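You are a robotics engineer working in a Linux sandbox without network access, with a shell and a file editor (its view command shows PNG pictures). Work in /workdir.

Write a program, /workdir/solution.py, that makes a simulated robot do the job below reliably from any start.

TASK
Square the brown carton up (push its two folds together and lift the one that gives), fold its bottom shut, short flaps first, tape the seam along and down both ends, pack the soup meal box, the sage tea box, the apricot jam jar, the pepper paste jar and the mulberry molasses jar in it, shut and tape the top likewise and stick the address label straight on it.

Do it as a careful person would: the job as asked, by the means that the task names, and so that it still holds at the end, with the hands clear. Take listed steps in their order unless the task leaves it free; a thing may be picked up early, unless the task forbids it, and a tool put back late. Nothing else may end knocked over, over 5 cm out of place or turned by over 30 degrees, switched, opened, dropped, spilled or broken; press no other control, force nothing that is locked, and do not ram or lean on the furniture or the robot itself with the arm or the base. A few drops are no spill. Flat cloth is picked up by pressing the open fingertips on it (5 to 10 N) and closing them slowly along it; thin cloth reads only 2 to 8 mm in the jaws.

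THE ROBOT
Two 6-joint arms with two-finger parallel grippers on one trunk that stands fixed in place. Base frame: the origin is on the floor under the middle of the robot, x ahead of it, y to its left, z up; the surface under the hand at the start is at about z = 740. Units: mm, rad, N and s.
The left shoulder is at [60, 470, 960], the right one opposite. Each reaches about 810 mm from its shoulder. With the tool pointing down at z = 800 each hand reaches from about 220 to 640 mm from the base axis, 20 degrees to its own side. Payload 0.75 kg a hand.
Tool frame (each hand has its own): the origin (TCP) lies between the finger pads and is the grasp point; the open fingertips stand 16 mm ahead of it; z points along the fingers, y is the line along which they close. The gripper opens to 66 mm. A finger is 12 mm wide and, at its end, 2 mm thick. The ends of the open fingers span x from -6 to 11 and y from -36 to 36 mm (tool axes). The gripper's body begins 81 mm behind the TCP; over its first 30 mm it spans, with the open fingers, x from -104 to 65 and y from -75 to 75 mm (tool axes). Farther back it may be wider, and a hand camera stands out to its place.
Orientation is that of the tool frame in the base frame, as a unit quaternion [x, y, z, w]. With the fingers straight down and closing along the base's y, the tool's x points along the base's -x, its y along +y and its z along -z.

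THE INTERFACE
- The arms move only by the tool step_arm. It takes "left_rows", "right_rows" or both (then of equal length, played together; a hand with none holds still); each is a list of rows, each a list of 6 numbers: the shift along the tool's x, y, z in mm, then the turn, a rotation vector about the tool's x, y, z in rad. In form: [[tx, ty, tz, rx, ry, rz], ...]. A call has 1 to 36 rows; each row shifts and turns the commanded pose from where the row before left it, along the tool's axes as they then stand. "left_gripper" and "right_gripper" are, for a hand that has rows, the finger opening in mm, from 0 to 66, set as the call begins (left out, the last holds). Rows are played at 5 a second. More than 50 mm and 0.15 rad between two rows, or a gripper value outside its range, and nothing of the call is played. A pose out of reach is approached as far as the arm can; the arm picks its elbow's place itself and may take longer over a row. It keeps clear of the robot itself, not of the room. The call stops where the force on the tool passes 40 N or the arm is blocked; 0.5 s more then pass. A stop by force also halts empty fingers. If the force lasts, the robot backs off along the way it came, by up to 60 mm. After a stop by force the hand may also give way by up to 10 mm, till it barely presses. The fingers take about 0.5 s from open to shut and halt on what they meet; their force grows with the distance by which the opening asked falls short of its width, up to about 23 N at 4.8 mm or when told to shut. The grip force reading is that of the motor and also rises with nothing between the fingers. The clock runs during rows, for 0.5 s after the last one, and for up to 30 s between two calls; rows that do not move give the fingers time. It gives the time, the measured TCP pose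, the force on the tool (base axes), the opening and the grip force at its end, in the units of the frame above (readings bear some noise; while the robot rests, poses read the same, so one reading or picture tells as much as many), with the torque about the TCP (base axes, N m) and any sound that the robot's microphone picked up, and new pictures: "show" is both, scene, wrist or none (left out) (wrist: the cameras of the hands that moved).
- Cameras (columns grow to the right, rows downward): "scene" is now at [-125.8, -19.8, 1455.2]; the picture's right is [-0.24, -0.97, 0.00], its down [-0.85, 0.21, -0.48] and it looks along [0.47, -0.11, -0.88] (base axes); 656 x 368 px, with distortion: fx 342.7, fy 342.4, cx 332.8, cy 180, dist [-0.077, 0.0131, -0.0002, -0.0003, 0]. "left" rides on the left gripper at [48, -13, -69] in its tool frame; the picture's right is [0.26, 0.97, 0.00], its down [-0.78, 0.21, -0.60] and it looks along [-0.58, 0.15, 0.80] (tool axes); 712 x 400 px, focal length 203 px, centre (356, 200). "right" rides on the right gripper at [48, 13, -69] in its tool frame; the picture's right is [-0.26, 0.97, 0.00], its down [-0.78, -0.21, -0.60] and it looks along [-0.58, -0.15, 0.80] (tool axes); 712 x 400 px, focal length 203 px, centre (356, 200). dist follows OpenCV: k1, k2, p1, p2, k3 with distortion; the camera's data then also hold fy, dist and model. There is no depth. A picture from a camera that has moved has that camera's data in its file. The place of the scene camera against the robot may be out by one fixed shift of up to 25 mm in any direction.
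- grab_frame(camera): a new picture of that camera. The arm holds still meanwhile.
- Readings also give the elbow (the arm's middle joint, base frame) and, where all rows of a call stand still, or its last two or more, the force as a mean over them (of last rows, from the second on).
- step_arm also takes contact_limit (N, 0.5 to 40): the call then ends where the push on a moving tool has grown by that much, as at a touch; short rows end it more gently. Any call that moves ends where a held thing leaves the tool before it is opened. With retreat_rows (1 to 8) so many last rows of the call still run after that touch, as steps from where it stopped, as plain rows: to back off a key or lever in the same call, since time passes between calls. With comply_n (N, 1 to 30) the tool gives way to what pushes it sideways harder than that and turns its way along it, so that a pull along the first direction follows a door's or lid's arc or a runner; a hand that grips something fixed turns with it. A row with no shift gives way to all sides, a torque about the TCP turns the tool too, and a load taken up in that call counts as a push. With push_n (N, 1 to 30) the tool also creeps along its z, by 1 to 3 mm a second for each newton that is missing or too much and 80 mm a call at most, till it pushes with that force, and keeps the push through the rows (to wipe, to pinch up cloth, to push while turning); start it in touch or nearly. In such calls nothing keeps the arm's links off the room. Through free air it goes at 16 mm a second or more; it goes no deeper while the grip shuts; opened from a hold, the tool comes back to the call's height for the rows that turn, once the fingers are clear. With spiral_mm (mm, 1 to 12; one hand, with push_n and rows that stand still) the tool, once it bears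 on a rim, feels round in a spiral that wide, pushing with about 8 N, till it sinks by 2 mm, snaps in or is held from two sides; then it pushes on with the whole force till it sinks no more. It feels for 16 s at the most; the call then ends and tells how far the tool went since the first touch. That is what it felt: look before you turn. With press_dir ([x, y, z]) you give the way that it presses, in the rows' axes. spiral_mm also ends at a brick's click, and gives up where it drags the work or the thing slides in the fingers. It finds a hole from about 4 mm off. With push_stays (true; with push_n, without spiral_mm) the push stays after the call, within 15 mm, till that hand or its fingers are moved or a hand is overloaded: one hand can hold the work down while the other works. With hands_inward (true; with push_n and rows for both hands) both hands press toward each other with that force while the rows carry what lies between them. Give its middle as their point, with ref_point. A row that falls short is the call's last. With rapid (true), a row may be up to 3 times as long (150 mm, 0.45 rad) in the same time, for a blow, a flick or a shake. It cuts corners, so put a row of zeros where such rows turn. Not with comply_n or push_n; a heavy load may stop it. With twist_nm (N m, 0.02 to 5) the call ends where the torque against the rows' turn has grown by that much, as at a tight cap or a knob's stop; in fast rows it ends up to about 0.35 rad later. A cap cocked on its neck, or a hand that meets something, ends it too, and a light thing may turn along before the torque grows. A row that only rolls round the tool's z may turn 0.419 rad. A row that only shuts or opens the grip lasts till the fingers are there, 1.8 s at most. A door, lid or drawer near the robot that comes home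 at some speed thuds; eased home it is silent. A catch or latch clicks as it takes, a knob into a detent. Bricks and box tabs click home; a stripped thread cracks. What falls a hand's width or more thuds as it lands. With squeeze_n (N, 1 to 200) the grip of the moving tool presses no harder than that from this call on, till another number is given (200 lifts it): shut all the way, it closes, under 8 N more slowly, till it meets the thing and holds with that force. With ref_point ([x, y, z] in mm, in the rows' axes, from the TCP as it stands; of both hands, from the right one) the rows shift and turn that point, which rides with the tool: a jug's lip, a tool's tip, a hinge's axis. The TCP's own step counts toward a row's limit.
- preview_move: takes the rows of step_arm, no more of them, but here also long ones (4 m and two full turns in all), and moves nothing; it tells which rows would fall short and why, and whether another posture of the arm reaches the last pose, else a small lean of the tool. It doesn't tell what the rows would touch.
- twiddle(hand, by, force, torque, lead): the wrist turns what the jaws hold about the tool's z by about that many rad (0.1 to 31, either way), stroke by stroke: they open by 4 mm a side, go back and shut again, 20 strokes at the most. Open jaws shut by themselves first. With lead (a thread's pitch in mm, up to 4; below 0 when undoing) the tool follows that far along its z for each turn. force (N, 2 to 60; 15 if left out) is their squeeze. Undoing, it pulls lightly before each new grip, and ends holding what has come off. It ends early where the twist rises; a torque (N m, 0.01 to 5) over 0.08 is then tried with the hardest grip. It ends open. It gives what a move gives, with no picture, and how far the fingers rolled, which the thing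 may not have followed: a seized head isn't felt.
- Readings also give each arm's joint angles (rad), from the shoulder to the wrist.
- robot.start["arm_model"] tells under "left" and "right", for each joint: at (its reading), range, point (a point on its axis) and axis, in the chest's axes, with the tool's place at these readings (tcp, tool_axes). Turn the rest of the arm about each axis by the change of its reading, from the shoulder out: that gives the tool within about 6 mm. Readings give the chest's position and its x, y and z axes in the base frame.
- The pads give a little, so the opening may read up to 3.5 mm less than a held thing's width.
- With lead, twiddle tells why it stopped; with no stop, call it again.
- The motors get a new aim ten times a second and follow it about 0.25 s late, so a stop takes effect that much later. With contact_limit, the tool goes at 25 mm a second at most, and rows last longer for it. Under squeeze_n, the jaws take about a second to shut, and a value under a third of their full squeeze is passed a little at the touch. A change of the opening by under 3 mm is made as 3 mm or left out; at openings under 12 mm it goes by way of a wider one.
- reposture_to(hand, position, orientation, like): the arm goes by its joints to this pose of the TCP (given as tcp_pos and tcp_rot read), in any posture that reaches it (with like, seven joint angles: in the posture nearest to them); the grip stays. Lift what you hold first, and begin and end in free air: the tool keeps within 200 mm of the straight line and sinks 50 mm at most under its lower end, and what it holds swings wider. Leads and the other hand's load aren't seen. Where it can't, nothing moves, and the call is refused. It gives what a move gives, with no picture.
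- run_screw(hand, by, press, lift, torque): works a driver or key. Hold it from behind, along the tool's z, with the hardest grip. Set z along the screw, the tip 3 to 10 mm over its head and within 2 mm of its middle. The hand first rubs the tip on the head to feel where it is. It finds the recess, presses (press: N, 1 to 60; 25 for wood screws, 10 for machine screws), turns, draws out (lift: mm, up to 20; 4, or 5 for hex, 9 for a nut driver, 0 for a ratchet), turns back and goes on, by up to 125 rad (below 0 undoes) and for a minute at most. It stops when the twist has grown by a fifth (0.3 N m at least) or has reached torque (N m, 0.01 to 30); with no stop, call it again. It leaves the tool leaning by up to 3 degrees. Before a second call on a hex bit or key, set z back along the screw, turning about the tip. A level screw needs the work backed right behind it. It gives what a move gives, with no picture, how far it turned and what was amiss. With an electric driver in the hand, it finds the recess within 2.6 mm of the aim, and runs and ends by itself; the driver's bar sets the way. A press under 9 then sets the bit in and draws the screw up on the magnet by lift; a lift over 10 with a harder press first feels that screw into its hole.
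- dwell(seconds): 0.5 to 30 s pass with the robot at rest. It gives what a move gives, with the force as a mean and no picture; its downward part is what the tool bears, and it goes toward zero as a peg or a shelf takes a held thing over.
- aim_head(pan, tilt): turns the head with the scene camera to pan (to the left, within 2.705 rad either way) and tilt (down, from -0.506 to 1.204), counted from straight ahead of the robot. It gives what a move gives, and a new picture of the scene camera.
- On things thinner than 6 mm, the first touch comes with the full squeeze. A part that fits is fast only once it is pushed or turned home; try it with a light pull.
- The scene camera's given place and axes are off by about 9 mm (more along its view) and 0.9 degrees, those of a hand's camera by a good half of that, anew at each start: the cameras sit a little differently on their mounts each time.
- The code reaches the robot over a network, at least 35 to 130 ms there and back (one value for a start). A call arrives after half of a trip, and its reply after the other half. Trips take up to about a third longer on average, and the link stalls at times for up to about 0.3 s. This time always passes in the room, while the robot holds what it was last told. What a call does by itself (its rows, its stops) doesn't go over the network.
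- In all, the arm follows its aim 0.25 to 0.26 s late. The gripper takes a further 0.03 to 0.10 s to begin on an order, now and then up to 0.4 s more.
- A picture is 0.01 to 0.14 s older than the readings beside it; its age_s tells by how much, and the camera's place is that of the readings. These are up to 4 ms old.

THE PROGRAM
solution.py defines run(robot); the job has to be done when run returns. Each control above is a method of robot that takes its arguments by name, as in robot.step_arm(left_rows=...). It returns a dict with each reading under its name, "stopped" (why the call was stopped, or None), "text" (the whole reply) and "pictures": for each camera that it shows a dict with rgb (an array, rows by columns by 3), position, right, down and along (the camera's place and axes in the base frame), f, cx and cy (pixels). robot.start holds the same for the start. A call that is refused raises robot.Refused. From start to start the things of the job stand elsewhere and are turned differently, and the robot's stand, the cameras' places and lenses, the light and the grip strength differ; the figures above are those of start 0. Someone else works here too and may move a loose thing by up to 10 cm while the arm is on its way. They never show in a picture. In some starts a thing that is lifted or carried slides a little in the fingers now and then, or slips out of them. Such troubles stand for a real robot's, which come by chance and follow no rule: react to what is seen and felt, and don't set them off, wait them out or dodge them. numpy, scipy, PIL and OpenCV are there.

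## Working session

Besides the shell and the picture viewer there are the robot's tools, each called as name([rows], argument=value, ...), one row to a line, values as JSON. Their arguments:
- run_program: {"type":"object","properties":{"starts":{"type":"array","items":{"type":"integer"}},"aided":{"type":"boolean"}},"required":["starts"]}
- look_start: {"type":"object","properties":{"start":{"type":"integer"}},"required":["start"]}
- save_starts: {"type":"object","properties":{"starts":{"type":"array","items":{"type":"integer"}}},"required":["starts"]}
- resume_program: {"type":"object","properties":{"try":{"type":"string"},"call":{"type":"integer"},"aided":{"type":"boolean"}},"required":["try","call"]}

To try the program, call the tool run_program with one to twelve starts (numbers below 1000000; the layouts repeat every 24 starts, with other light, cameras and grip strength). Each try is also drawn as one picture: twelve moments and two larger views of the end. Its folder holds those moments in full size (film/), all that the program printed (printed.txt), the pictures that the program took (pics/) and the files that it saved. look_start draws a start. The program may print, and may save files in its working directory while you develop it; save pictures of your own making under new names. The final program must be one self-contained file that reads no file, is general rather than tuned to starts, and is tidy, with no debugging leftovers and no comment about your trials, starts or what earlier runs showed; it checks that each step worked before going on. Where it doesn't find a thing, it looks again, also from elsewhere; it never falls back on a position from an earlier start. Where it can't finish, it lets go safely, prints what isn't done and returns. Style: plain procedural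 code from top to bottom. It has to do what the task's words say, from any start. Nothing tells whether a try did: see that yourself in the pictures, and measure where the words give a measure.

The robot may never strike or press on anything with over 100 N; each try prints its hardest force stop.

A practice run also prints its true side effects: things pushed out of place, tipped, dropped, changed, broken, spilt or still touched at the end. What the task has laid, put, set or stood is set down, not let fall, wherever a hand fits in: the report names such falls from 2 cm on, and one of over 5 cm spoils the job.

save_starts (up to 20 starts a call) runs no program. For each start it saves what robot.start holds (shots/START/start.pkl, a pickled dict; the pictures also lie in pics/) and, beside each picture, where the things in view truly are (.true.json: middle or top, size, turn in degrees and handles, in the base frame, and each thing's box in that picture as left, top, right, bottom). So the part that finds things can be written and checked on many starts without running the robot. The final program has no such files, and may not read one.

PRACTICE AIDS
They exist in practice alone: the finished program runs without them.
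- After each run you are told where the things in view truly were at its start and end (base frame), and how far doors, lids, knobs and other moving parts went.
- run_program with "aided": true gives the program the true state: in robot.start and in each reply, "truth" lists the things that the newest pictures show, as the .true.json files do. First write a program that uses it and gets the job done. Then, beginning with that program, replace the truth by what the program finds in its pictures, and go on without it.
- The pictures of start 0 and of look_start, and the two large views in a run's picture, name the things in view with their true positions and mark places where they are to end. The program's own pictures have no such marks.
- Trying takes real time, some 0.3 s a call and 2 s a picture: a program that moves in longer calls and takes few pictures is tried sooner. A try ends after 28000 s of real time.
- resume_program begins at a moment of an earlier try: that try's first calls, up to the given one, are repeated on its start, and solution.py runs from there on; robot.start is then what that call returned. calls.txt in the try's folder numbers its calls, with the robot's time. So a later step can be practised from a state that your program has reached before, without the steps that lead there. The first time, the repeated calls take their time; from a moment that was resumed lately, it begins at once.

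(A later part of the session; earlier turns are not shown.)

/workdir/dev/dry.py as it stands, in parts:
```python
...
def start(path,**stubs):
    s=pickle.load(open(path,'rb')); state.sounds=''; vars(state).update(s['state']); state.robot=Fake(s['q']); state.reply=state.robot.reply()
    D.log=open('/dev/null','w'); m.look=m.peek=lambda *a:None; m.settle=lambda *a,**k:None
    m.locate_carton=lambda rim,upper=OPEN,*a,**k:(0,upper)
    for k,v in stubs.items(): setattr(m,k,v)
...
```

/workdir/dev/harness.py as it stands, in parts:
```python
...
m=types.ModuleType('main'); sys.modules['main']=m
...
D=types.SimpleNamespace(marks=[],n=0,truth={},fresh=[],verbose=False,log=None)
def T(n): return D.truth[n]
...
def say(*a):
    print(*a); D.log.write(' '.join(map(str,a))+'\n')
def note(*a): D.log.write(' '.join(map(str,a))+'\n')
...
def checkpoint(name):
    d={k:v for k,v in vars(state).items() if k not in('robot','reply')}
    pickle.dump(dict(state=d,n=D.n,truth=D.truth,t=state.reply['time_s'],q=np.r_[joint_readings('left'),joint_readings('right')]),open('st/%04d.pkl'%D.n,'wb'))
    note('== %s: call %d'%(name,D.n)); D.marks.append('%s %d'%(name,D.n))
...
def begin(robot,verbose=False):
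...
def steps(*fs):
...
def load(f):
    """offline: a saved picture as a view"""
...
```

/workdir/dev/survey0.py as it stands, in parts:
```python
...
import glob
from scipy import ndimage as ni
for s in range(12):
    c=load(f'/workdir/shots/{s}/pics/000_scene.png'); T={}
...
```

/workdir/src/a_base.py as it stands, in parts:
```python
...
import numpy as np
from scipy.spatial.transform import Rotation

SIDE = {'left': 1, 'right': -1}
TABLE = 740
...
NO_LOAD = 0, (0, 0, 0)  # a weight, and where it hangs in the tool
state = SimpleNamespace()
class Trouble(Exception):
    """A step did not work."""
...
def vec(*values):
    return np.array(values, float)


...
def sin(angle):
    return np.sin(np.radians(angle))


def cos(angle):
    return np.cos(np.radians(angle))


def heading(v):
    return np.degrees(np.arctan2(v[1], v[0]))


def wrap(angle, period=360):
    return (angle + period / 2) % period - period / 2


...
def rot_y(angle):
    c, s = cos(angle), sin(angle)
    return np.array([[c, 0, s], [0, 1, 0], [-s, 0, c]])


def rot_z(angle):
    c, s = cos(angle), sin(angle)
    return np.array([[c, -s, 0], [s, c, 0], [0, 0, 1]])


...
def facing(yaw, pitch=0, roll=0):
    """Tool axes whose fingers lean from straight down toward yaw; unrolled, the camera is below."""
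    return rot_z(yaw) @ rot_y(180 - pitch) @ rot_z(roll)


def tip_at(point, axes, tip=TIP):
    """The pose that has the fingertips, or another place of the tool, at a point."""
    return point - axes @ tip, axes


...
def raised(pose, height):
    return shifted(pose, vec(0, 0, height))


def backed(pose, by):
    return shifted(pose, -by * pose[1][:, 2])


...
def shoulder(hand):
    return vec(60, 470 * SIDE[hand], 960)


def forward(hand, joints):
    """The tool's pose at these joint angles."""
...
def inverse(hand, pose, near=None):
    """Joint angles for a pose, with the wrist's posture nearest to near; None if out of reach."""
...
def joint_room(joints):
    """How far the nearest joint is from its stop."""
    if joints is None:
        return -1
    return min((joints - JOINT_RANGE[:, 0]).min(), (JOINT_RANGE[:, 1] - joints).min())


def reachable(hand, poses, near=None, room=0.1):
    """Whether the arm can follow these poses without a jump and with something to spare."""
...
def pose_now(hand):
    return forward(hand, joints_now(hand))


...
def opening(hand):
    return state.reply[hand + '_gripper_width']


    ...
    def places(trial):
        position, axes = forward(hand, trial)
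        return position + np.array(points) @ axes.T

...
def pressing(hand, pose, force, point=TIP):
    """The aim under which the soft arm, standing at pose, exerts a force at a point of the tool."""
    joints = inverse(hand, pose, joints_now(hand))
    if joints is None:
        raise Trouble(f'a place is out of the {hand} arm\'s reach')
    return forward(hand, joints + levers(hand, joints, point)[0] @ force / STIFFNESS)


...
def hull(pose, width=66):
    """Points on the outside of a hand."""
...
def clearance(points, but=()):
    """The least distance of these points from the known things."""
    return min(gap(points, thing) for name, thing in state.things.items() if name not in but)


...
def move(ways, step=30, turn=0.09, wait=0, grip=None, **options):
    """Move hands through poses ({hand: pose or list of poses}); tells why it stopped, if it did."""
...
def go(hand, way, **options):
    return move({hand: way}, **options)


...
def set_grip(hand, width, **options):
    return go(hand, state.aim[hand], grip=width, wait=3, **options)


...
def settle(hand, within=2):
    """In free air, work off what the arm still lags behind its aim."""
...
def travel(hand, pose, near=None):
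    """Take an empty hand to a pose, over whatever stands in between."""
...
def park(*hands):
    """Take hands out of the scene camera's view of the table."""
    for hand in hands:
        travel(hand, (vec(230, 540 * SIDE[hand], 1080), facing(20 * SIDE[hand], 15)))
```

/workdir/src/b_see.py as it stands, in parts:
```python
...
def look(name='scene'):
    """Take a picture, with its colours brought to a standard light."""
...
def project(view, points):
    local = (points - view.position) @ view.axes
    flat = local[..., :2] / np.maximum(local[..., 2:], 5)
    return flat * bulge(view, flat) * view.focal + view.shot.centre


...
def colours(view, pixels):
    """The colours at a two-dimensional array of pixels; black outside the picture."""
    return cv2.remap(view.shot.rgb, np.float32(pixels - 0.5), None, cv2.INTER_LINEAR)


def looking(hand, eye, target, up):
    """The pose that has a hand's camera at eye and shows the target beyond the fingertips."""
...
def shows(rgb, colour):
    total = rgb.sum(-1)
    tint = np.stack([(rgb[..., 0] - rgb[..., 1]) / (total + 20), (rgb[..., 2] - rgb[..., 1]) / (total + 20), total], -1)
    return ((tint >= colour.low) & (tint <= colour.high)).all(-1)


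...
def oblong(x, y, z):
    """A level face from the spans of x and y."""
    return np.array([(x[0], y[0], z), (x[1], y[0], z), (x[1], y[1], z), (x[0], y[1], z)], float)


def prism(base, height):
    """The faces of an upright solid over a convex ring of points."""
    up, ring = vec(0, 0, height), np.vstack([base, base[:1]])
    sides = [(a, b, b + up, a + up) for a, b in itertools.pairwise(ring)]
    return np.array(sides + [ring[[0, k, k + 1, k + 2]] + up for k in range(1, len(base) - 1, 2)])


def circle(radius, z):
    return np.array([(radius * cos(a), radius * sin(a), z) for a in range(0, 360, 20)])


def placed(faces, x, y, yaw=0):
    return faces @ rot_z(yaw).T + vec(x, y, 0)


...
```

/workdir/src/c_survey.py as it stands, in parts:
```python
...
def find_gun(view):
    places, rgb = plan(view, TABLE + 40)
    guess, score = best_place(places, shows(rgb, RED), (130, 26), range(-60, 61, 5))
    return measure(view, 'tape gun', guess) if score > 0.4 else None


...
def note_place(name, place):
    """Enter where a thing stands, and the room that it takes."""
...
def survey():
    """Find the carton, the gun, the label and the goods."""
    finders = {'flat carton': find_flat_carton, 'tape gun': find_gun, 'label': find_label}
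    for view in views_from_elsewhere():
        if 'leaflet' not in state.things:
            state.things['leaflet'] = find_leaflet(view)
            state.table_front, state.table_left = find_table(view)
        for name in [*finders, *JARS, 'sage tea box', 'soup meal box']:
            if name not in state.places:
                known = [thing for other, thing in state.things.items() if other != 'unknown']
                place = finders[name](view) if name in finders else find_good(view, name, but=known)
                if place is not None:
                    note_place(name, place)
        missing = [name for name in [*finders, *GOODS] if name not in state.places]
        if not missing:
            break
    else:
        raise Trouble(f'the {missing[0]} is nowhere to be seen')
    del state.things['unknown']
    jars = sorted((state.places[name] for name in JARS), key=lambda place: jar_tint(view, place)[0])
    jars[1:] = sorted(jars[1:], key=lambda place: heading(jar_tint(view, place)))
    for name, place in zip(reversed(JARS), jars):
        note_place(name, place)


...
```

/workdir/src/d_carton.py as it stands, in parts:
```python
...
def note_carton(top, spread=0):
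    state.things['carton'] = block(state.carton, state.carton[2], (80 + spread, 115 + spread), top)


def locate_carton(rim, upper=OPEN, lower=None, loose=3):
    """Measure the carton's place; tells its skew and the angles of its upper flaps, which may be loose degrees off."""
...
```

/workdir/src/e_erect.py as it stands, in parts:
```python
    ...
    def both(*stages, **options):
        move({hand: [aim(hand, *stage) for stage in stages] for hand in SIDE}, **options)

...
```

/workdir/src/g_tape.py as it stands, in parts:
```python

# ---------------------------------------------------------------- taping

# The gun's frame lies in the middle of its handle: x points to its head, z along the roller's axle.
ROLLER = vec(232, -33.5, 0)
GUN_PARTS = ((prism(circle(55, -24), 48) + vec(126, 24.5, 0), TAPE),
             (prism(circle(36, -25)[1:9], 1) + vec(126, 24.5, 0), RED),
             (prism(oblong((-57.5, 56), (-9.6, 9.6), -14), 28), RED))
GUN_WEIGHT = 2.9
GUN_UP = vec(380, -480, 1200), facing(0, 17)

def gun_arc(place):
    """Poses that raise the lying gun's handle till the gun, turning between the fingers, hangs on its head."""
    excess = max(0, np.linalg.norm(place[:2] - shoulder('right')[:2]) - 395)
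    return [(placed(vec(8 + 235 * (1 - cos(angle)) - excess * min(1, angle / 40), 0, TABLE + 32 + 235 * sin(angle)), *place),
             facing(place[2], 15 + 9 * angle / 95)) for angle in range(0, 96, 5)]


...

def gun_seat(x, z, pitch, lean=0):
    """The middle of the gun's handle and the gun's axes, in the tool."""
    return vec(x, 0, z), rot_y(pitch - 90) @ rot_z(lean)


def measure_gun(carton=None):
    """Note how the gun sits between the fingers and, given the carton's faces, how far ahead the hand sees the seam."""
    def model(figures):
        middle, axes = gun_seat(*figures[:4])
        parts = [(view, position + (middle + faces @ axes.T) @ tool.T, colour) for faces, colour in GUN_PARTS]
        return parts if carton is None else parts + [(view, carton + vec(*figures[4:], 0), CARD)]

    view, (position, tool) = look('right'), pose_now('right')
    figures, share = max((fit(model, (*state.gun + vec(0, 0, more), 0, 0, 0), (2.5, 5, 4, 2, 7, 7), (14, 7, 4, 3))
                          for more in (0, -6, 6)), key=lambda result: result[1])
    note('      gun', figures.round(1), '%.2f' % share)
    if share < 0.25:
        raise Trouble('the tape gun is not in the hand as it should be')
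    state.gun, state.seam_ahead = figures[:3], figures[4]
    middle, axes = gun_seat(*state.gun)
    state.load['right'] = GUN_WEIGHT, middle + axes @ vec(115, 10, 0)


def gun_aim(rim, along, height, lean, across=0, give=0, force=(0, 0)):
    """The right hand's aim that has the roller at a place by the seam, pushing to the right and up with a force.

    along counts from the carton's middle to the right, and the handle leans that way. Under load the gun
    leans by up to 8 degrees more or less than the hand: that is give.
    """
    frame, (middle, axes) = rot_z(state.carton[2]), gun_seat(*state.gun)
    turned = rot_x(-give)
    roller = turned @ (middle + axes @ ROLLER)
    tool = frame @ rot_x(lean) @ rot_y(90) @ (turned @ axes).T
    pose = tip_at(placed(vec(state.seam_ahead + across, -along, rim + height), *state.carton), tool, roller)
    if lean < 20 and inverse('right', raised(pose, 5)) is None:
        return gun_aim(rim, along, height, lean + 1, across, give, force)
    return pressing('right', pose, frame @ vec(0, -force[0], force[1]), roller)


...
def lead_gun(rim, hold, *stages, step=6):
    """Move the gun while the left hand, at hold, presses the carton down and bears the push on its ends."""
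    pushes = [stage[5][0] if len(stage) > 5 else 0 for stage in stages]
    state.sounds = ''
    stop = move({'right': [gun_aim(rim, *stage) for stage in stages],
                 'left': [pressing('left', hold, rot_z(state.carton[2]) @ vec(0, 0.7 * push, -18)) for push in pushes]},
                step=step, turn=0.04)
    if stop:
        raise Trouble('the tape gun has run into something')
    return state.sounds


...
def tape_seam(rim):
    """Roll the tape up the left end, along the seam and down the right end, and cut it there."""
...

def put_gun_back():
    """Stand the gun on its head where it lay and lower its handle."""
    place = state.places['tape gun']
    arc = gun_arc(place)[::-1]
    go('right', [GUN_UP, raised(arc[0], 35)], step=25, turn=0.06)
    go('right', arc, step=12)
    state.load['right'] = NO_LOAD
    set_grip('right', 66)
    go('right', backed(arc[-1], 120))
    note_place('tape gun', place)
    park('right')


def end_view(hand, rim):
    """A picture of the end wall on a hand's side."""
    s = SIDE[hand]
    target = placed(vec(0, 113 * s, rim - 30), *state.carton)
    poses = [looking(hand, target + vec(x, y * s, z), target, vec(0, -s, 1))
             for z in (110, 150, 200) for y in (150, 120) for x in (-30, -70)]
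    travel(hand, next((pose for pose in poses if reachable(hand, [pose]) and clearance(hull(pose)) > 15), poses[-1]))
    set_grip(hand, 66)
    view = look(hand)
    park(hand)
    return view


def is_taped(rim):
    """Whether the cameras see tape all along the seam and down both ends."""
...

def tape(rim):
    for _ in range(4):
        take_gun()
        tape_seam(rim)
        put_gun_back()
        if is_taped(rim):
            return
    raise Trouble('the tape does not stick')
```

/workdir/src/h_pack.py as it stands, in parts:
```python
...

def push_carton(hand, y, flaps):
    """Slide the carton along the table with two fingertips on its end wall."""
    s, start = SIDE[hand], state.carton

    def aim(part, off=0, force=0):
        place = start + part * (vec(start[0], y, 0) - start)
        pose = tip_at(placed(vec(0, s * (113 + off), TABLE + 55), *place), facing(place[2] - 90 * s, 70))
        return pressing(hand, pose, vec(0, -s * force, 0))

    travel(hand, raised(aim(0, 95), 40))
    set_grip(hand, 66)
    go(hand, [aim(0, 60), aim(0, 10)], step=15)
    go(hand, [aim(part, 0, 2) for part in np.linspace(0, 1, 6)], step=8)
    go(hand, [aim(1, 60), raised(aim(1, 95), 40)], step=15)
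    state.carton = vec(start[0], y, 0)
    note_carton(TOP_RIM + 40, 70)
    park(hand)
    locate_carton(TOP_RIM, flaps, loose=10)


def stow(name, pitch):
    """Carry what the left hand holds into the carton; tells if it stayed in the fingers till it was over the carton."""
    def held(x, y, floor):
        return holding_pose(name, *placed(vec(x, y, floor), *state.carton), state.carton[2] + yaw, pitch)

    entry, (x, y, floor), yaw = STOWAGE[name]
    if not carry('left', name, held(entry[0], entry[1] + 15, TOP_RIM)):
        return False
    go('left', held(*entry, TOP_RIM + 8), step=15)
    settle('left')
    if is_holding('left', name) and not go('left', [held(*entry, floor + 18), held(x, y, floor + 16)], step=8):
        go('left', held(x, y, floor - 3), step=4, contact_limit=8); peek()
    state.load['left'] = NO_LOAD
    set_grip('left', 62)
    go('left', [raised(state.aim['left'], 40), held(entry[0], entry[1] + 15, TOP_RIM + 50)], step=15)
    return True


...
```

View /workdir/tmp/m.png

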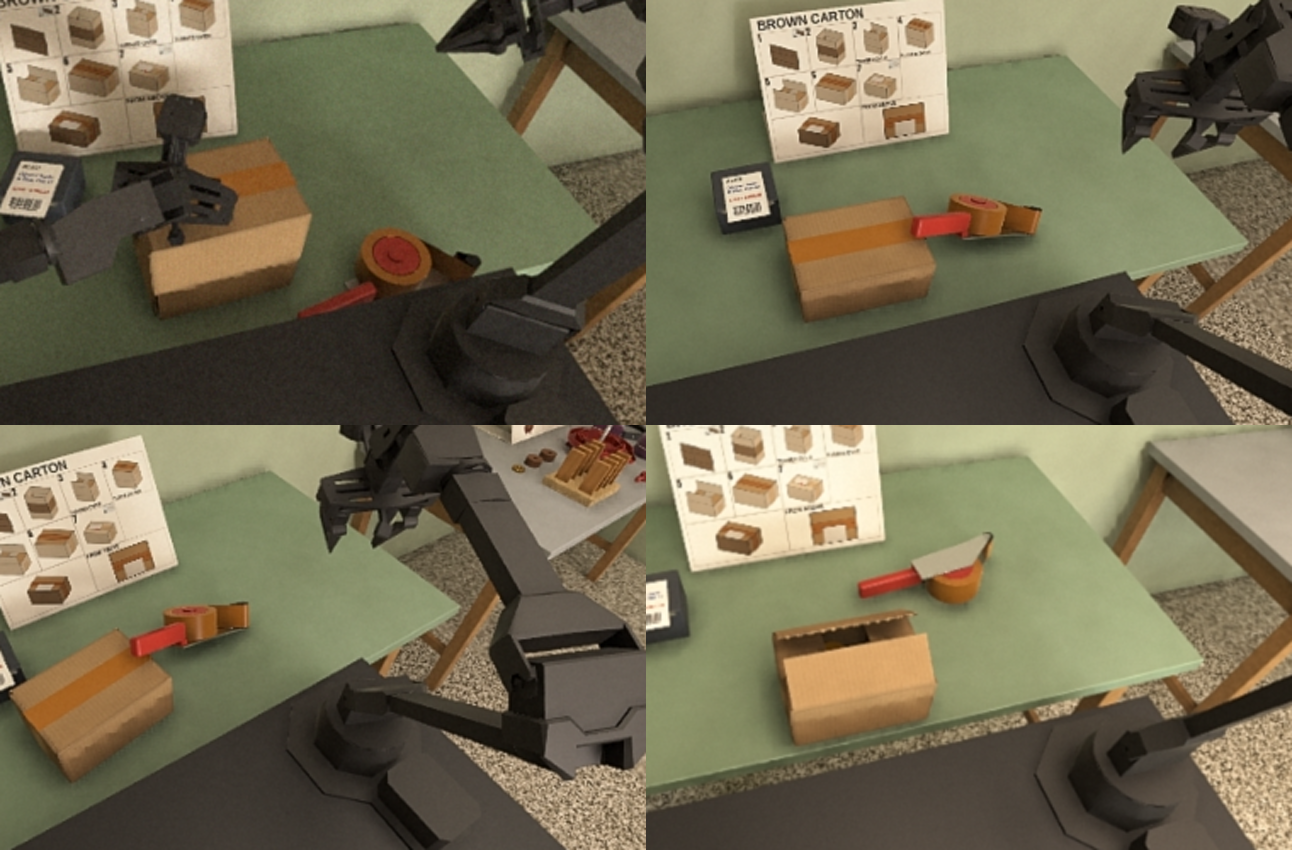

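```bash
cd /workdir && grep -n "FOLDED\|SPREAD" src/*.py | head -20 && python3 - <<'E'
def sub(f,a,b):
    s=open(f).read(); assert s.count(a)==1,(f,a,s.count(a)); open(f,'w').write(s.replace(a,b))
s=open('src/g_tape.py').read()
i,j=s.index('def gun_arc'),s.index('def gun_aim')
k,l=s.index('def put_gun_back'),s.index('def end_view')
head=s[:i].replace('- taping','- handling the tape gun')
gun=head+'''class Dropped(Trouble):
    """The tape gun has slipped out of the fingers."""


def move_gun(ways, hand='right', **options):
    """Move while a hand holds the gun."""
    stop = opening(hand) > 12 and move(ways, **options)
    if opening(hand) < 12:
        raise Dropped('the tape gun has slipped out of the fingers')
    if stop:
        raise Trouble('the tape gun has run into something')


def gun_arc(middle, yaw, tilt=0, pull=0, lean=(0, 0), roll=0, length=235):
    """Poses that raise the gun's handle from this tilt till the gun, turning between the fingers, hangs on its head.

    On the way the head is pulled back along the table, and the fingers' lean goes from one angle to the other.
    """
    def grip(angle):
        back = pull * min(1, (angle - tilt) / 40)
        return middle + rot_z(yaw) @ vec(243 * cos(tilt) - length * cos(angle) - back, 0, 2 + length * sin(angle) - 243 * sin(tilt))

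    return [(grip(angle), facing(yaw, np.interp(angle, (tilt, 95), lean), roll)) for angle in np.linspace(tilt, 95, 20)]


def working_arc(place, slid=0):
    """The arc that leaves the gun in the hand as it is used; slid is how far it hangs lower than it should."""
    pull = max(0, np.linalg.norm(place[:2] - shoulder('right')[:2]) - 395)
    return gun_arc(vec(*place[:2], TABLE + 30), place[2], 0, pull + slid, (15, 24), 0, 235 + slid)


def raise_gun(hand, arc):
    """Take the handle lightly, lead it along an arc and grip it hard; tells if the fingers found it."""
    go(hand, backed(arc[0], 40), step=20)
    settle(hand)
    if not go(hand, arc[0], step=8, contact_limit=20):
        go(hand, arc[0], wait=8, grip=0, squeeze_n=10)
    if not 17 < opening(hand) < 32:
        set_grip(hand, 66, squeeze_n=200)
        go(hand, backed(arc[0], 130))
        return False
    state.load[hand] = GUN_WEIGHT, (0, 0, 0)
    state.things.pop('tape gun', None)
    move_gun({hand: arc[1:]}, hand, step=15)
    set_grip(hand, 0, squeeze_n=200)
    return True


def lower_gun(hand, arc):
    """Stand the hanging gun on its head, lower its handle along an arc and let go."""
    move_gun({hand: arc[::-1]}, hand, step=12)
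    state.load[hand] = NO_LOAD
    set_grip(hand, 66)
    go(hand, backed(arc[0], 120))


def take_gun():
    for _ in range(5):
        was = state.places['tape gun']
        travel('right', backed(working_arc(was)[0], 130))
        set_grip('right', 66)
        place = find_gun(look('right'))
        if place is None:
            raise Dropped('the tape gun is not where it lay')
        note_place('tape gun', place)
        if np.linalg.norm(place[:2] - was[:2]) < 20 and raise_gun('right', working_arc(place)):
            move_gun({'right': [raised(state.aim['right'], 35), GUN_UP]}, step=22, turn=0.06)
            state.gun = vec(-3, 3, 17)
            return measure_gun()
    raise Trouble('the tape gun cannot be picked up')


def put_gun_back():
    move_gun({'right': GUN_UP}, step=25, turn=0.06)
    measure_gun()
    arc = working_arc(state.gun_home, max(0, state.gun[1] - 8))
    move_gun({'right': raised(arc[-1], 35)}, step=25, turn=0.06)
    lower_gun('right', arc)
    note_place('tape gun', state.gun_home)
    park('right')


'''+s[s.index('def gun_seat'):j]+'''def locate_fallen_gun():
    """The middle of the gun's handle, its yaw and its tilt, and whether the roll's red hub is up."""
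    def seen(points, *paints):
        return np.array([np.any([shows(colours(view, project(view, points)), paint) for paint in paints], 0) for view in views])

    def posed(points, x, y, z, yaw, tilt):
        return placed(points @ rot_y(tilt).T, x, y, yaw) + vec(0, 0, z)

    def looks_like(pose, spot, *paints):
        return np.sort(seen(posed(circle(14, 0)[None] + spot, *pose), *paints).mean((1, 2)))[-3:].mean()

    views = [look()]
    for hand, stands in (('right', ((270, -330, -400), (400, -640, -480), (400, -300, -200))), ('left', ((290, 110, 0),))):
        for x, y, target in stands:
            travel(hand, looking(hand, vec(x, y, 1170), vec(400, target, TABLE), vec(1, 0, 0)))
            views.append(look(hand))
        park(hand)
    cells = np.stack(np.mgrid[180:720:7, -800:330:7, TABLE + 5:TABLE + 290:7], -1)
    layers = cells.reshape(-1, cells.shape[2], 3)
    blobs, count = ndimage.label((seen(layers, RED).sum(0) - seen(layers, GREEN).sum(0) > 1).reshape(cells.shape[:3]))
    clouds = [cloud for cloud in (cells[blobs == k + 1] for k in range(count)) if len(cloud) > 30]
    if not clouds:
        raise Trouble('the tape gun is nowhere to be seen')
    cloud = max(clouds, key=lambda cloud: np.linalg.eigvalsh(np.cov(cloud.T))[-1])
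    along = np.linalg.eigh(np.cov(cloud.T))[1][:, -1]
    pose, share = fit(lambda f: [(view, posed(HANDLE, *f), RED) for view in views],
                      (*cloud.mean(0), heading(along), -np.degrees(np.arcsin(along[2]))), (15, 15, 15, 10, 10), (9, 5, 3))
    pose = max(pose, pose * (1, 1, 1, 1, -1) + (0, 0, 0, 180, 0), key=lambda pose: looks_like(pose, (126, 0, 0), RED, TAPE) - looks_like(pose, (126, 0, 0), GREEN))
    note('      fallen', [len(cloud) for cloud in clouds], pose.round(), 'share %.2f hub %.2f' % (share, looks_like(pose, (126, 25, 25), RED)))
    return pose[:3], pose[3], pose[4], looks_like(pose, (126, 25, 25), RED) > 0.6


def righting_way(hand, middle, yaw, tilt, face_up):
    """The arcs and the way between them by which a hand can lay the fallen gun face up in a free place; or None."""
    hanging = np.vstack([circle(80, -125), circle(45, -240)])
    spots = [((400, -520), turn) for turn in (0, -40, 40)] if hand == 'right' else [((330, 90), 90)]
    for (spot, turn), pull, roll in itertools.product(spots, range(0, 301, 60), (0, 180)):
        up = gun_arc(middle, yaw, tilt, pull, roll=roll)
        down = gun_arc(placed(vec(-100, 0, TABLE + 30), *spot, turn), turn, roll=roll + 180 * (not face_up))
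        if not reachable(hand, [backed(up[0], 100)] + up) or not reachable(hand, down) or clearance(hull(up[0])) < -5:
            continue
        for height in range(40, 241, 40):
            ends = [inverse(hand, raised(arc[-1], height)) for arc in (up, down)]
            if min(map(joint_room, ends)) > 0.1:
                way = [forward(hand, joints) for joints in np.linspace(*ends, 20)]
                if reachable(hand, way) and min(clearance(pose[0] + hanging) for pose in way[2:]) > min(0, clearance(way[0][0] + hanging)) - 1:
                    return up, way, down
    return None


def retrieve_gun():
    """Pick the fallen gun up, however it lies, and lay it down where it can be taken as usual."""
    for _ in range(5):
        for hand in SIDE:
            state.load[hand] = NO_LOAD
            go(hand, backed(raised(pose_now(hand), 15), 40), step=15, squeeze_n=200) if pose_now(hand)[0][2] < 1000 else None
            set_grip(hand, 66, squeeze_n=200)
        state.things.pop('tape gun', None)
        park('left', 'right')
        middle, yaw, tilt, face_up = lying = locate_fallen_gun()
        if face_up and abs(tilt) < 5 and abs(wrap(yaw)) < 45 and reachable('right', working_arc(vec(*middle[:2], yaw))) and middle[1] < -420:
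            return note_place('tape gun', (*middle[:2], wrap(yaw)))
        hand, ways = next(((hand, ways) for hand in ('right', 'left') if (ways := righting_way(hand, *lying))), (None, None))
        if not hand:
            break
        travel(hand, backed(ways[0][0], 100))
        try:
            if raise_gun(hand, ways[0]):
                move_gun({hand: ways[1]}, hand, step=22, turn=0.06)
                lower_gun(hand, ways[2])
        except Dropped:
            continue
    raise Trouble('the fallen tape gun cannot be picked up')
'''
gun=gun.replace("GUN_WEIGHT = 2.9","HANDLE = prism(oblong((-64, 65), (-10.5, 10.5), -14), 28)\nGUN_WEIGHT = 2.9")
open('src/g_gun.py','w').write(gun)
open('src/g_tape.py','w').write('\n\n# ---------------------------------------------------------------- taping\n\n'+s[j:k]+s[l:])
f='src/g_gun.py'
sub(f,"for more in (0, -6, 6))","for more in (0, -6, 6, 18, 32))")
sub(f,"    if share < 0.25:\n","    if opening('right') < 12:\n        raise Dropped('the tape gun has slipped out of the fingers')\n    if share < 0.2:\n")
f='src/g_tape.py'
sub(f,"""    stop = move({'right': [gun_aim(rim, *stage) for stage in stages],
                 'left': [pressing('left', hold, rot_z(state.carton[2]) @ vec(0, 0.7 * push, -18)) for push in pushes]},
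                step=step, turn=0.04)
    if stop:
        raise Trouble('the tape gun has run into something')
""","""    move_gun({'right': [gun_aim(rim, *stage) for stage in stages],
              'left': [pressing('left', hold, rot_z(state.carton[2]) @ vec(0, 0.7 * push, -18)) for push in pushes]},
             step=step, turn=0.04)
""")
sub('src/a_base.py',"from scipy.spatial","from scipy import ndimage\nfrom scipy.spatial")
sub('src/c_survey.py',"    del state.things['unknown']\n","    del state.things['unknown']\n    state.gun_home = state.places['tape gun']\n")
E
cat > solution.py <<'E'
import sys; sys.path.insert(0,'/workdir/dev')
from harness import *
def gs():
    t=T('red tape gun'); return 'gun truly %s yaw %d tilt %d'%(vec(*t['handles'][0]),t['yaw'],t['tilt'])
_l=m.locate_fallen_gun
def l():
    r=_l(); say('  seen',r[0].round(),round(wrap(r[1])),round(r[2]),r[3],gs()); return r
m.locate_fallen_gun=l
def drop(pose):
    take_gun(); go('right',pose(),step=22,turn=0.06); state.load['right']=NO_LOAD; set_grip('right',66); say('dropped at',D.n); checkpoint('dropped'); retrieve_gun()
def run(robot):
    begin(robot); state.gun_home=state.places['tape gun']; R=BOTTOM_RIM
    steps((drop,lambda:GUN_UP),(drop,lambda:gun_aim(R,170,0,50)),(drop,lambda:(vec(500,-500,1100),facing(10,22))),(drop,lambda:gun_aim(R,200,80,25)),take_gun,put_gun_back); say(*D.marks)
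E
```

```text
src/f_close.py:6:SPREAD, FOLDED = vec(-55, -55, -55, -55), vec(52, 88, 52, 88)
src/f_close.py:36:    locate_carton(TOP_RIM, SPREAD, loose=10)
src/f_close.py:98:        _, angles = locate_carton(rim, SPREAD, loose=10)
src/f_close.py:110:    locate_carton(rim, FOLDED)
src/g_tape.py:132:    _, angles = locate_carton(rim, FOLDED)
src/h_pack.py:68:        locate_carton(TOP_RIM, SPREAD, loose=10)
src/z_run.py:52:    ('shut the top', push_carton, 'left', -180, SPREAD), ('shut the top', fold_shut, TOP_RIM),
```

resume_program(try="153_start49", call=207, aided=true)

```text
start 49: the program ran to its end; ended at 430 s after 24 calls; force stops 0; side effects: none; picture: runs/154_start49/film.png
truly, at the start (base frame, mm): brown carton middle [395.0, -125.0, 742.0], turned -90.0 degrees; soup meal box middle [389.0, 46.0, 754.0], turned 100.0 degrees; brown carton inside top [350.0, -125.0, 818.0], turned -90.0 degrees; sage tea box middle [405.0, 160.0, 753.0], turned -90.0 degrees; apricot jam jar middle [375.0, 254.0, 770.0], turned 74.0 degrees; pepper paste jar middle [564.0, -27.0, 770.0], turned -94.0 degrees; mulberry molasses jar middle [284.0, 251.0, 770.0], turned -175.0 degrees; address label middle [520.0, 85.0, 815.0], turned -90.0 degrees; brown carton left bottom flap middle [310.0, -90.0, 748.0], turned to 0.0 degrees (shut 90.0, open 0.0); brown carton front bottom flap middle [306.0, -125.0, 742.0], turned to 0.0 degrees (shut 90.0, open 0.0); brown carton left wall middle [395.0, -90.0, 748.0], turned to 2.0 degrees (shut 90.0, open 0.0); label feeder middle [546.0, 85.0, 777.0], turned -90.0 degrees; brown carton back bottom flap middle [306.0, -275.0, 751.0], turned to 0.0 degrees (shut 90.0, open 0.0); brown carton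 back wall middle [395.0, -275.0, 751.0], turned to 178.0 degrees (shut 90.0, open 0.0); brown carton left top flap middle [480.0, -90.0, 748.0], turned to 0.0 degrees (shut 90.0, open 0.0); brown carton front top flap middle [484.0, -125.0, 742.0], turned to 0.0 degrees (shut 90.0, open 0.0)
truly, at the end (base frame, mm): brown carton middle [293.0, -150.0, 866.0], turned -74.0 degrees; soup meal box middle [523.0, 430.0, 754.0], turned 0.0 degrees; sage tea box middle [404.0, 430.0, 753.0], turned 180.0 degrees; apricot jam jar middle [375.0, 254.0, 770.0], turned 74.0 degrees; pepper paste jar middle [583.0, 355.0, 770.0], turned 147.0 degrees; mulberry molasses jar middle [284.0, 251.0, 770.0], turned -175.0 degrees; address label middle [520.0, 85.0, 815.0], turned -90.0 degrees; brown carton right bottom flap middle [387.0, -200.0, 915.0], turned to 87.0 degrees (shut 90.0, open 0.0); brown carton front bottom flap middle [321.0, -141.0, 941.0], turned to 51.5 degrees (shut 90.0, open 0.0); brown carton right wall middle [397.0, -236.0, 866.0], turned to 89.9 degrees (shut 90.0, open 0.0); brown carton back bottom flap middle [412.0, -116.0, 941.0], turned to 51.2 degrees (shut 90.0, open 0.0); brown carton left bottom flap middle [346.0, -58.0, 915.0], turned to 87.1 degrees (shut 90.0, open 0.0); red tape gun middle [475.0, -285.0, 789.0], turned -122.0 degrees; brown carton right top flap middle [397.0, -236.0, 782.0], turned to -0.0 degrees (shut 90.0, open 0.0); brown carton back wall middle [441.0, -108.0, 866.0], turned to 90.1 degrees (shut 90.0, open 0.0); brown carton front top flap middle [293.0, -150.0, 778.0], turned to -0.1 degrees (shut 90.0, open 0.0)
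truly, parts that move: brown carton left bottom flap turns from 90 (shut) to 0 (open) degrees: 0 at the start, 0 to 110 on the way, 87.1 at the end; brown carton front bottom flap turns from 90 (shut) to 0 (open) degrees: 0 at the start, 0 to 90.3 on the way, 51.5 at the end; brown carton left wall turns from 90 (shut) to 0 (open) degrees: 2 at the start, 2 to 135.1 on the way, 89.9 at the end; brown carton back bottom flap turns from 90 (shut) to 0 (open) degrees: 0 at the start, -17.6 to 90.3 on the way, 51.2 at the end; brown carton back wall turns from 90 (shut) to 0 (open) degrees: 178 at the start, 45 to 178 on the way, 90.1 at the end; brown carton left top flap turns from 90 (shut) to 0 (open) degrees: 0 at the start, 0 to 0 on the way, -0 at the end; brown carton front top flap turns from 90 (shut) to 0 (open) degrees: 0 at the start, -2.7 to 3.6 on the way, -0.1 at the end; brown carton back top flap turns from 90 (shut) to 0 (open) degrees: 0 at the start, 0 to 5.5 on the way, 1.9 at the end
dropped at 222
FAILED drop Trouble("a place is out of the right arm's reach") [('drop', 10), ('retrieve_gun', 181), ('l', 7), ('locate_fallen_gun', 136), ('travel', 377)]
dropped 222 failed 230
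```

```bash
cd /workdir && sed -n '/^def stand_up/,$p' src/e_erect.py; sed -n '/^def side_hold\|^def squeeze/,/^def stand_up/p' src/e_erect.py | head -30; python3 - <<'E'
import sys; sys.path.insert(0,'/workdir/dev')
from dry import *
start('/workdir/runs/153_start49/st/0207.pkl')
for hand,x,y,t in (('right',270,-330,-400),('right',400,-640,-480),('right',400,-300,-200),('right',300,-200,-150),('right',450,-400,-400),('left',290,110,0),('left',290,180,0)):
    for z in (1100,1140,1170):
        p=looking(hand, vec(x,y,z), vec(400,t,TABLE), vec(1,0,0)); q=inverse(hand,p)
        print(hand,x,y,z,None if q is None else (round(joint_room(q),2),round(q[2],2),hull(p)[:,2].min().round()),end=' | ')
    print()
E
```

```text
def stand_up(rim, x, y):
    """Take the lying carton by its upper near flap and stand it on its far end, with that flap's hinge at rim."""
    def holding(hinge, yaw, pitch, back=35):
        return backed((hinge, rot_z(yaw) @ rot_y(pitch) @ facing(10, 90, -90)), back)

    for _ in range(3):
        yaw, start = state.carton[2], placed(vec(-50.5, 0, TABLE + 155), *state.carton)
        before = raised(holding(start, yaw, 25, 130), 60)
        travel('right', before)
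        set_grip('right', 66)
        go('right', [raised(holding(start, yaw, 25, back), -12) for back in (120, 35)], step=15)
        go('right', holding(start, yaw, 25), step=4, wait=3, grip=0); peek()
        if opening('right') > 1.5:
            break
        set_grip('right', 66)
        go('right', [holding(start, yaw, 25, 120), before], step=15)
        park('right')
        locate_carton(LYING, OPEN, SHUT if rim == TOP_RIM else OPEN)
    else:
        raise Trouble('the carton cannot be taken by its flap')
    end = vec(x + 77, y, rim)
    state.load['right'] = 1, (0, 0, 90)
    go('right', [holding(start + vec(20, 0, 40), yaw, 35), holding(vec(end[0] - 70, start[1], 970), yaw, 55),
                 holding(vec(end[0] - 25, start[1], max(960, rim + 75)), yaw, 80), holding(end + vec(0, 0, 50), 0, 96)], step=15); peek()
    go('right', [holding(end + vec(0, 0, 20), 0, 96), holding(end + vec(0, 0, -2), 0, 92)], step=6); peek()
    state.load['right'] = NO_LOAD
    set_grip('right', 66)
    go('right', backed(state.aim['right'], 90))
    state.carton = vec(x, y, 0)
    note_carton(rim + 77)
    park('right')


def turn_over():
    """Press both hands on the ends of the carton, whose taped bottom is up, and roll it away onto its side."""
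    locate_carton(BOTTOM_RIM, SHUT)
    place = state.carton
    start = placed(vec(-48, 0, 0), *place)

    def aim(hand, tilt, height, off=0, force=0, pitch=84):
        s, part = SIDE[hand], sin(tilt)
        frame = rot_z((1 - part) * place[2])
        middle = start + part * (vec(400, -190, 0) - start) + vec(0, 0, TABLE + 148 * cos(tilt) + 126 * sin(tilt) + height)
        axes = frame @ rot_x(s * (90 - pitch)) @ rot_y(15 + tilt) @ facing(-90 * s, 90)
        return pressing(hand, tip_at(middle + s * (113.5 + off) * frame[:, 1], axes), -s * force * frame[:, 1])

    def both(*stages, **options):
        move({hand: [aim(hand, *stage) for stage in stages] for hand in SIDE}, **options)

    for hand in SIDE:
        travel(hand, aim(hand, 0, 130, 57, 0, 60))
        set_grip(hand, 36)
    both((0, 0, 32), step=20)
    both((0, 0), (0, 0, 0, 12), step=5); peek()
    both(*((tilt, 25, 0, 12) for tilt in range(0, 41, 10)), step=10, turn=0.07); peek()
    both(*((tilt, 25, 0, 12) for tilt in range(50, 91, 10)), step=10, turn=0.07); peek()
    both((90, -6, 0, 12), (90, -6), (90, -6, 37), step=6); peek()
    both((90, 134, 77, 0, 60))
    state.carton = vec(378, -190, 0)
    note_carton(TABLE + 160, 50)
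    park('left', 'right')
    locate_carton(LYING, OPEN, SHUT)
right 270 -330 1100 (np.float64(0.61), np.float64(1.85), np.float64(1007.0)) | right 270 -330 1140 (np.float64(0.46), np.float64(1.72), np.float64(1046.0)) | right 270 -330 1170 (np.float64(0.36), np.float64(1.62), np.float64(1076.0)) | 
right 400 -640 1100 (np.float64(0.12), np.float64(1.15), np.float64(992.0)) | right 400 -640 1140 (np.float64(0.0), np.float64(1.02), np.float64(1031.0)) | right 400 -640 1170 (np.float64(-0.1), np.float64(0.88), np.float64(1061.0)) | 
right 400 -300 1100 (np.float64(0.4), np.float64(1.29), np.float64(991.0)) | right 400 -300 1140 (np.float64(0.27), np.float64(1.15), np.float64(1031.0)) | right 400 -300 1170 (np.float64(0.16), np.float64(1.03), np.float64(1062.0)) | 
right 300 -200 1100 (np.float64(0.7), np.float64(1.53), np.float64(1003.0)) | right 300 -200 1140 (np.float64(0.54), np.float64(1.39), np.float64(1042.0)) | right 300 -200 1170 (np.float64(0.42), np.float64(1.27), np.float64(1072.0)) | 
right 450 -400 1100 (np.float64(0.09), np.float64(1.04), np.float64(994.0)) | right 450 -400 1140 (np.float64(-0.04), np.float64(0.88), np.float64(1034.0)) | right 450 -400 1170 (np.float64(-0.15), np.float64(0.72), np.float64(1064.0)) | 
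left 290 110 1100 (np.float64(0.81), np.float64(1.35), np.float64(1002.0)) | left 290 110 1140 (np.float64(0.63), np.float64(1.18), np.float64(1041.0)) | left 290 110 1170 (np.float64(0.5), np.float64(1.04), np.float64(1070.0)) | 
left 290 180 1100 (np.float64(0.93), np.float64(1.65), np.float64(1002.0)) | left 290 180 1140 (np.float64(0.77), np.float64(1.5), np.float64(1040.0)) | left 290 180 1170 (np.float64(0.65), np.float64(1.38), np.float64(1070.0)) | 
```

```bash
cd /workdir && python3 - <<'E'
def sub(f,a,b):
    s=open(f).read(); assert s.count(a)==1,(f,a,s.count(a)); open(f,'w').write(s.replace(a,b))
f='src/h_pack.py'
s=open(f).read(); i,j=s.index('def push_carton'),s.index('def stow')
open(f,'w').write(s[:i]+s[j:])
open('src/e_erect.py','a').write('''

def slide_carton(hands, rim, y, flaps):
    """Slide the standing carton straight onto its line at y: one hand pushes an end wall, or two hold both."""
    start, goal = state.carton, vec(state.carton_line if len(hands) > 1 else state.carton[0], y, 0)

    def aim(hand, part, off=0, force=0):
        s, place = SIDE[hand], start + part * (goal - start)
        pose = tip_at(placed(vec(0, s * (113 + off), rim - 46), *place), facing(place[2] - 90 * s, 70))
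        return pressing(hand, pose, rot_z(place[2]) @ vec(0, -s * force, 0))

    for hand in hands:
        travel(hand, raised(aim(hand, 0, 95), 40))
        set_grip(hand, 66)
    move({hand: [aim(hand, 0, 60), aim(hand, 0, 10)] for hand in hands}, step=15)
    move({hand: [aim(hand, part, 0, 8 if len(hands) > 1 else 2) for part in np.linspace(0, 1, 6)] for hand in hands}, step=8)
    move({hand: [aim(hand, 1, 60), raised(aim(hand, 1, 95), 40)] for hand in hands}, step=15)
    state.carton = goal
    note_carton(rim + 40, 70)
    park(*hands)
    locate_carton(rim, flaps, loose=10)
''')
sub('src/e_erect.py',"    state.carton = vec(x, y, 0)\n    note_carton(rim + 77)","    state.carton, state.carton_line = vec(x, y, 0), x\n    note_carton(rim + 77)")
sub('src/z_run.py',"push_carton, 'left', -180, SPREAD","slide_carton, ['left'], TOP_RIM, -180, SPREAD")
f='src/g_tape.py'
s=open(f).read()
open(f,'w').write(s[:s.index('def tape(rim)')]+'''def straighten_carton(rim):
    """Bring the folded carton back to its place if it has been knocked."""
    locate_carton(rim, FOLDED)
    for _ in range(2):
        if (np.abs(state.carton - (state.carton_line, -188, 0)) > (22, 30, 7)).any():
            slide_carton(SIDE, rim, -188, FOLDED)


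def tape(rim):
    """Tape the carton's upper end and lay the gun back."""
    taped = False
    for _ in range(6):
        try:
            straighten_carton(rim)
            take_gun()
            if not taped:
                tape_seam(rim)
            put_gun_back()
            if is_taped(rim):
                return straighten_carton(rim)
            taped = False
        except Dropped:
            retrieve_gun(rim)
            taped = is_taped(rim)
    raise Trouble('the tape does not stick')
''')
f='src/g_gun.py'
sub(f,"((270, -330, -400), (400, -640, -480), (400, -300, -200))","((250, -330, -400), (340, -660, -480), (400, -300, -200))")
sub(f,"vec(x, y, 1170)","vec(x, y, 1140)")
sub(f,"def retrieve_gun():","def retrieve_gun(rim):")
sub(f,"""        park('left', 'right')
        middle,""","""        park('left', 'right')
        locate_carton(rim, FOLDED)
        middle,""")
s=open('solution.py').read()
s=s.replace("retrieve_gun()","retrieve_gun(R); straighten_carton(R); say(state.carton)").replace("; R=BOTTOM_RIM","; state.carton_line=345").replace("def gs():","R=BOTTOM_RIM\ndef gs():")
open('solution.py','w').write(s)
E
```

```text
(no output)
```

resume_program(try="153_start49", call=207, aided=true)

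```text
start 49: the program ran to its end; ended at 494 s after 47 calls; force stops 1, the hardest at 40 N; side effects: pc gun is still touched; picture: runs/155_start49/film.png
truly, at the start (base frame, mm): brown carton middle [395.0, -125.0, 742.0], turned -90.0 degrees; soup meal box middle [389.0, 46.0, 754.0], turned 100.0 degrees; brown carton inside top [350.0, -125.0, 818.0], turned -90.0 degrees; sage tea box middle [405.0, 160.0, 753.0], turned -90.0 degrees; apricot jam jar middle [375.0, 254.0, 770.0], turned 74.0 degrees; pepper paste jar middle [564.0, -27.0, 770.0], turned -94.0 degrees; mulberry molasses jar middle [284.0, 251.0, 770.0], turned -175.0 degrees; address label middle [520.0, 85.0, 815.0], turned -90.0 degrees; brown carton left bottom flap middle [310.0, -90.0, 748.0], turned to 0.0 degrees (shut 90.0, open 0.0); brown carton front bottom flap middle [306.0, -125.0, 742.0], turned to 0.0 degrees (shut 90.0, open 0.0); brown carton left wall middle [395.0, -90.0, 748.0], turned to 2.0 degrees (shut 90.0, open 0.0); label feeder middle [546.0, 85.0, 777.0], turned -90.0 degrees; brown carton back bottom flap middle [306.0, -275.0, 751.0], turned to 0.0 degrees (shut 90.0, open 0.0); brown carton back wall middle [395.0, -275.0, 751.0], turned to 178.0 degrees (shut 90.0, open 0.0); brown carton left top flap middle [480.0, -90.0, 748.0], turned to 0.0 degrees (shut 90.0, open 0.0); brown carton front top flap middle [484.0, -125.0, 742.0], turned to 0.0 degrees (shut 90.0, open 0.0)
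truly, at the end (base frame, mm): brown carton middle [252.0, -160.0, 866.0], turned -86.0 degrees; soup meal box middle [523.0, 430.0, 754.0], turned 0.0 degrees; brown carton inside top [329.0, -154.0, 911.0], turned -86.0 degrees; sage tea box middle [404.0, 430.0, 753.0], turned 180.0 degrees; apricot jam jar middle [375.0, 254.0, 770.0], turned 74.0 degrees; pepper paste jar middle [583.0, 355.0, 770.0], turned 147.0 degrees; mulberry molasses jar middle [284.0, 251.0, 770.0], turned -175.0 degrees; address label middle [520.0, 85.0, 815.0], turned -90.0 degrees; red tape gun middle [420.0, -507.0, 890.0], turned -78.0 degrees; brown carton right wall middle [338.0, -265.0, 866.0], turned to 89.9 degrees (shut 90.0, open 0.0); brown carton right bottom flap middle [334.0, -227.0, 915.0], turned to 87.1 degrees (shut 90.0, open 0.0); brown carton right top flap middle [337.0, -265.0, 782.0], turned to -0.0 degrees (shut 90.0, open 0.0); brown carton back bottom flap middle [376.0, -150.0, 941.0], turned to 51.8 degrees (shut 90.0, open 0.0); brown carton front bottom flap middle [282.0, -157.0, 941.0], turned to 51.8 degrees (shut 90.0, open 0.0); brown carton back wall middle [405.0, -148.0, 866.0], turned to 90.1 degrees (shut 90.0, open 0.0); brown carton front top flap middle [253.0, -160.0, 778.0], turned to 0.8 degrees (shut 90.0, open 0.0)
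truly, parts that move: brown carton left bottom flap turns from 90 (shut) to 0 (open) degrees: 0 at the start, 0 to 88.3 on the way, 87.1 at the end; brown carton front bottom flap turns from 90 (shut) to 0 (open) degrees: 0 at the start, 0 to 52.6 on the way, 51.8 at the end; brown carton left wall turns from 90 (shut) to 0 (open) degrees: 2 at the start, 2 to 89.9 on the way, 89.9 at the end; brown carton back bottom flap turns from 90 (shut) to 0 (open) degrees: 0 at the start, 0 to 52.6 on the way, 51.8 at the end; brown carton back wall turns from 90 (shut) to 0 (open) degrees: 178 at the start, 90.1 to 178 on the way, 90.1 at the end; brown carton left top flap turns from 90 (shut) to 0 (open) degrees: 0 at the start, 0 to 0 on the way, 0 at the end; brown carton front top flap turns from 90 (shut) to 0 (open) degrees: 0 at the start, -0.1 to 0.8 on the way, 0.8 at the end; brown carton right wall turns from 90 (shut) to 0 (open) degrees: 88.3 at the start, 88.3 to 89.9 on the way, 89.9 at the end
dropped at 222
  seen [ 587. -366.  764.] -147 -5 False gun truly [ 596. -364.  761.] yaw -147 tilt 176
#253 lower_gun.move_gun r[ 405 -516  982] F[-5  2 -5] w23 STOP stopped in row 25 (right hand): the force on the tool passed its limit
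FAILED drop Trouble('the tape gun has run into something') [('drop', 11), ('retrieve_gun', 192), ('lower_gun', 65), ('move_gun', 25)]
dropped 222 failed 253
```

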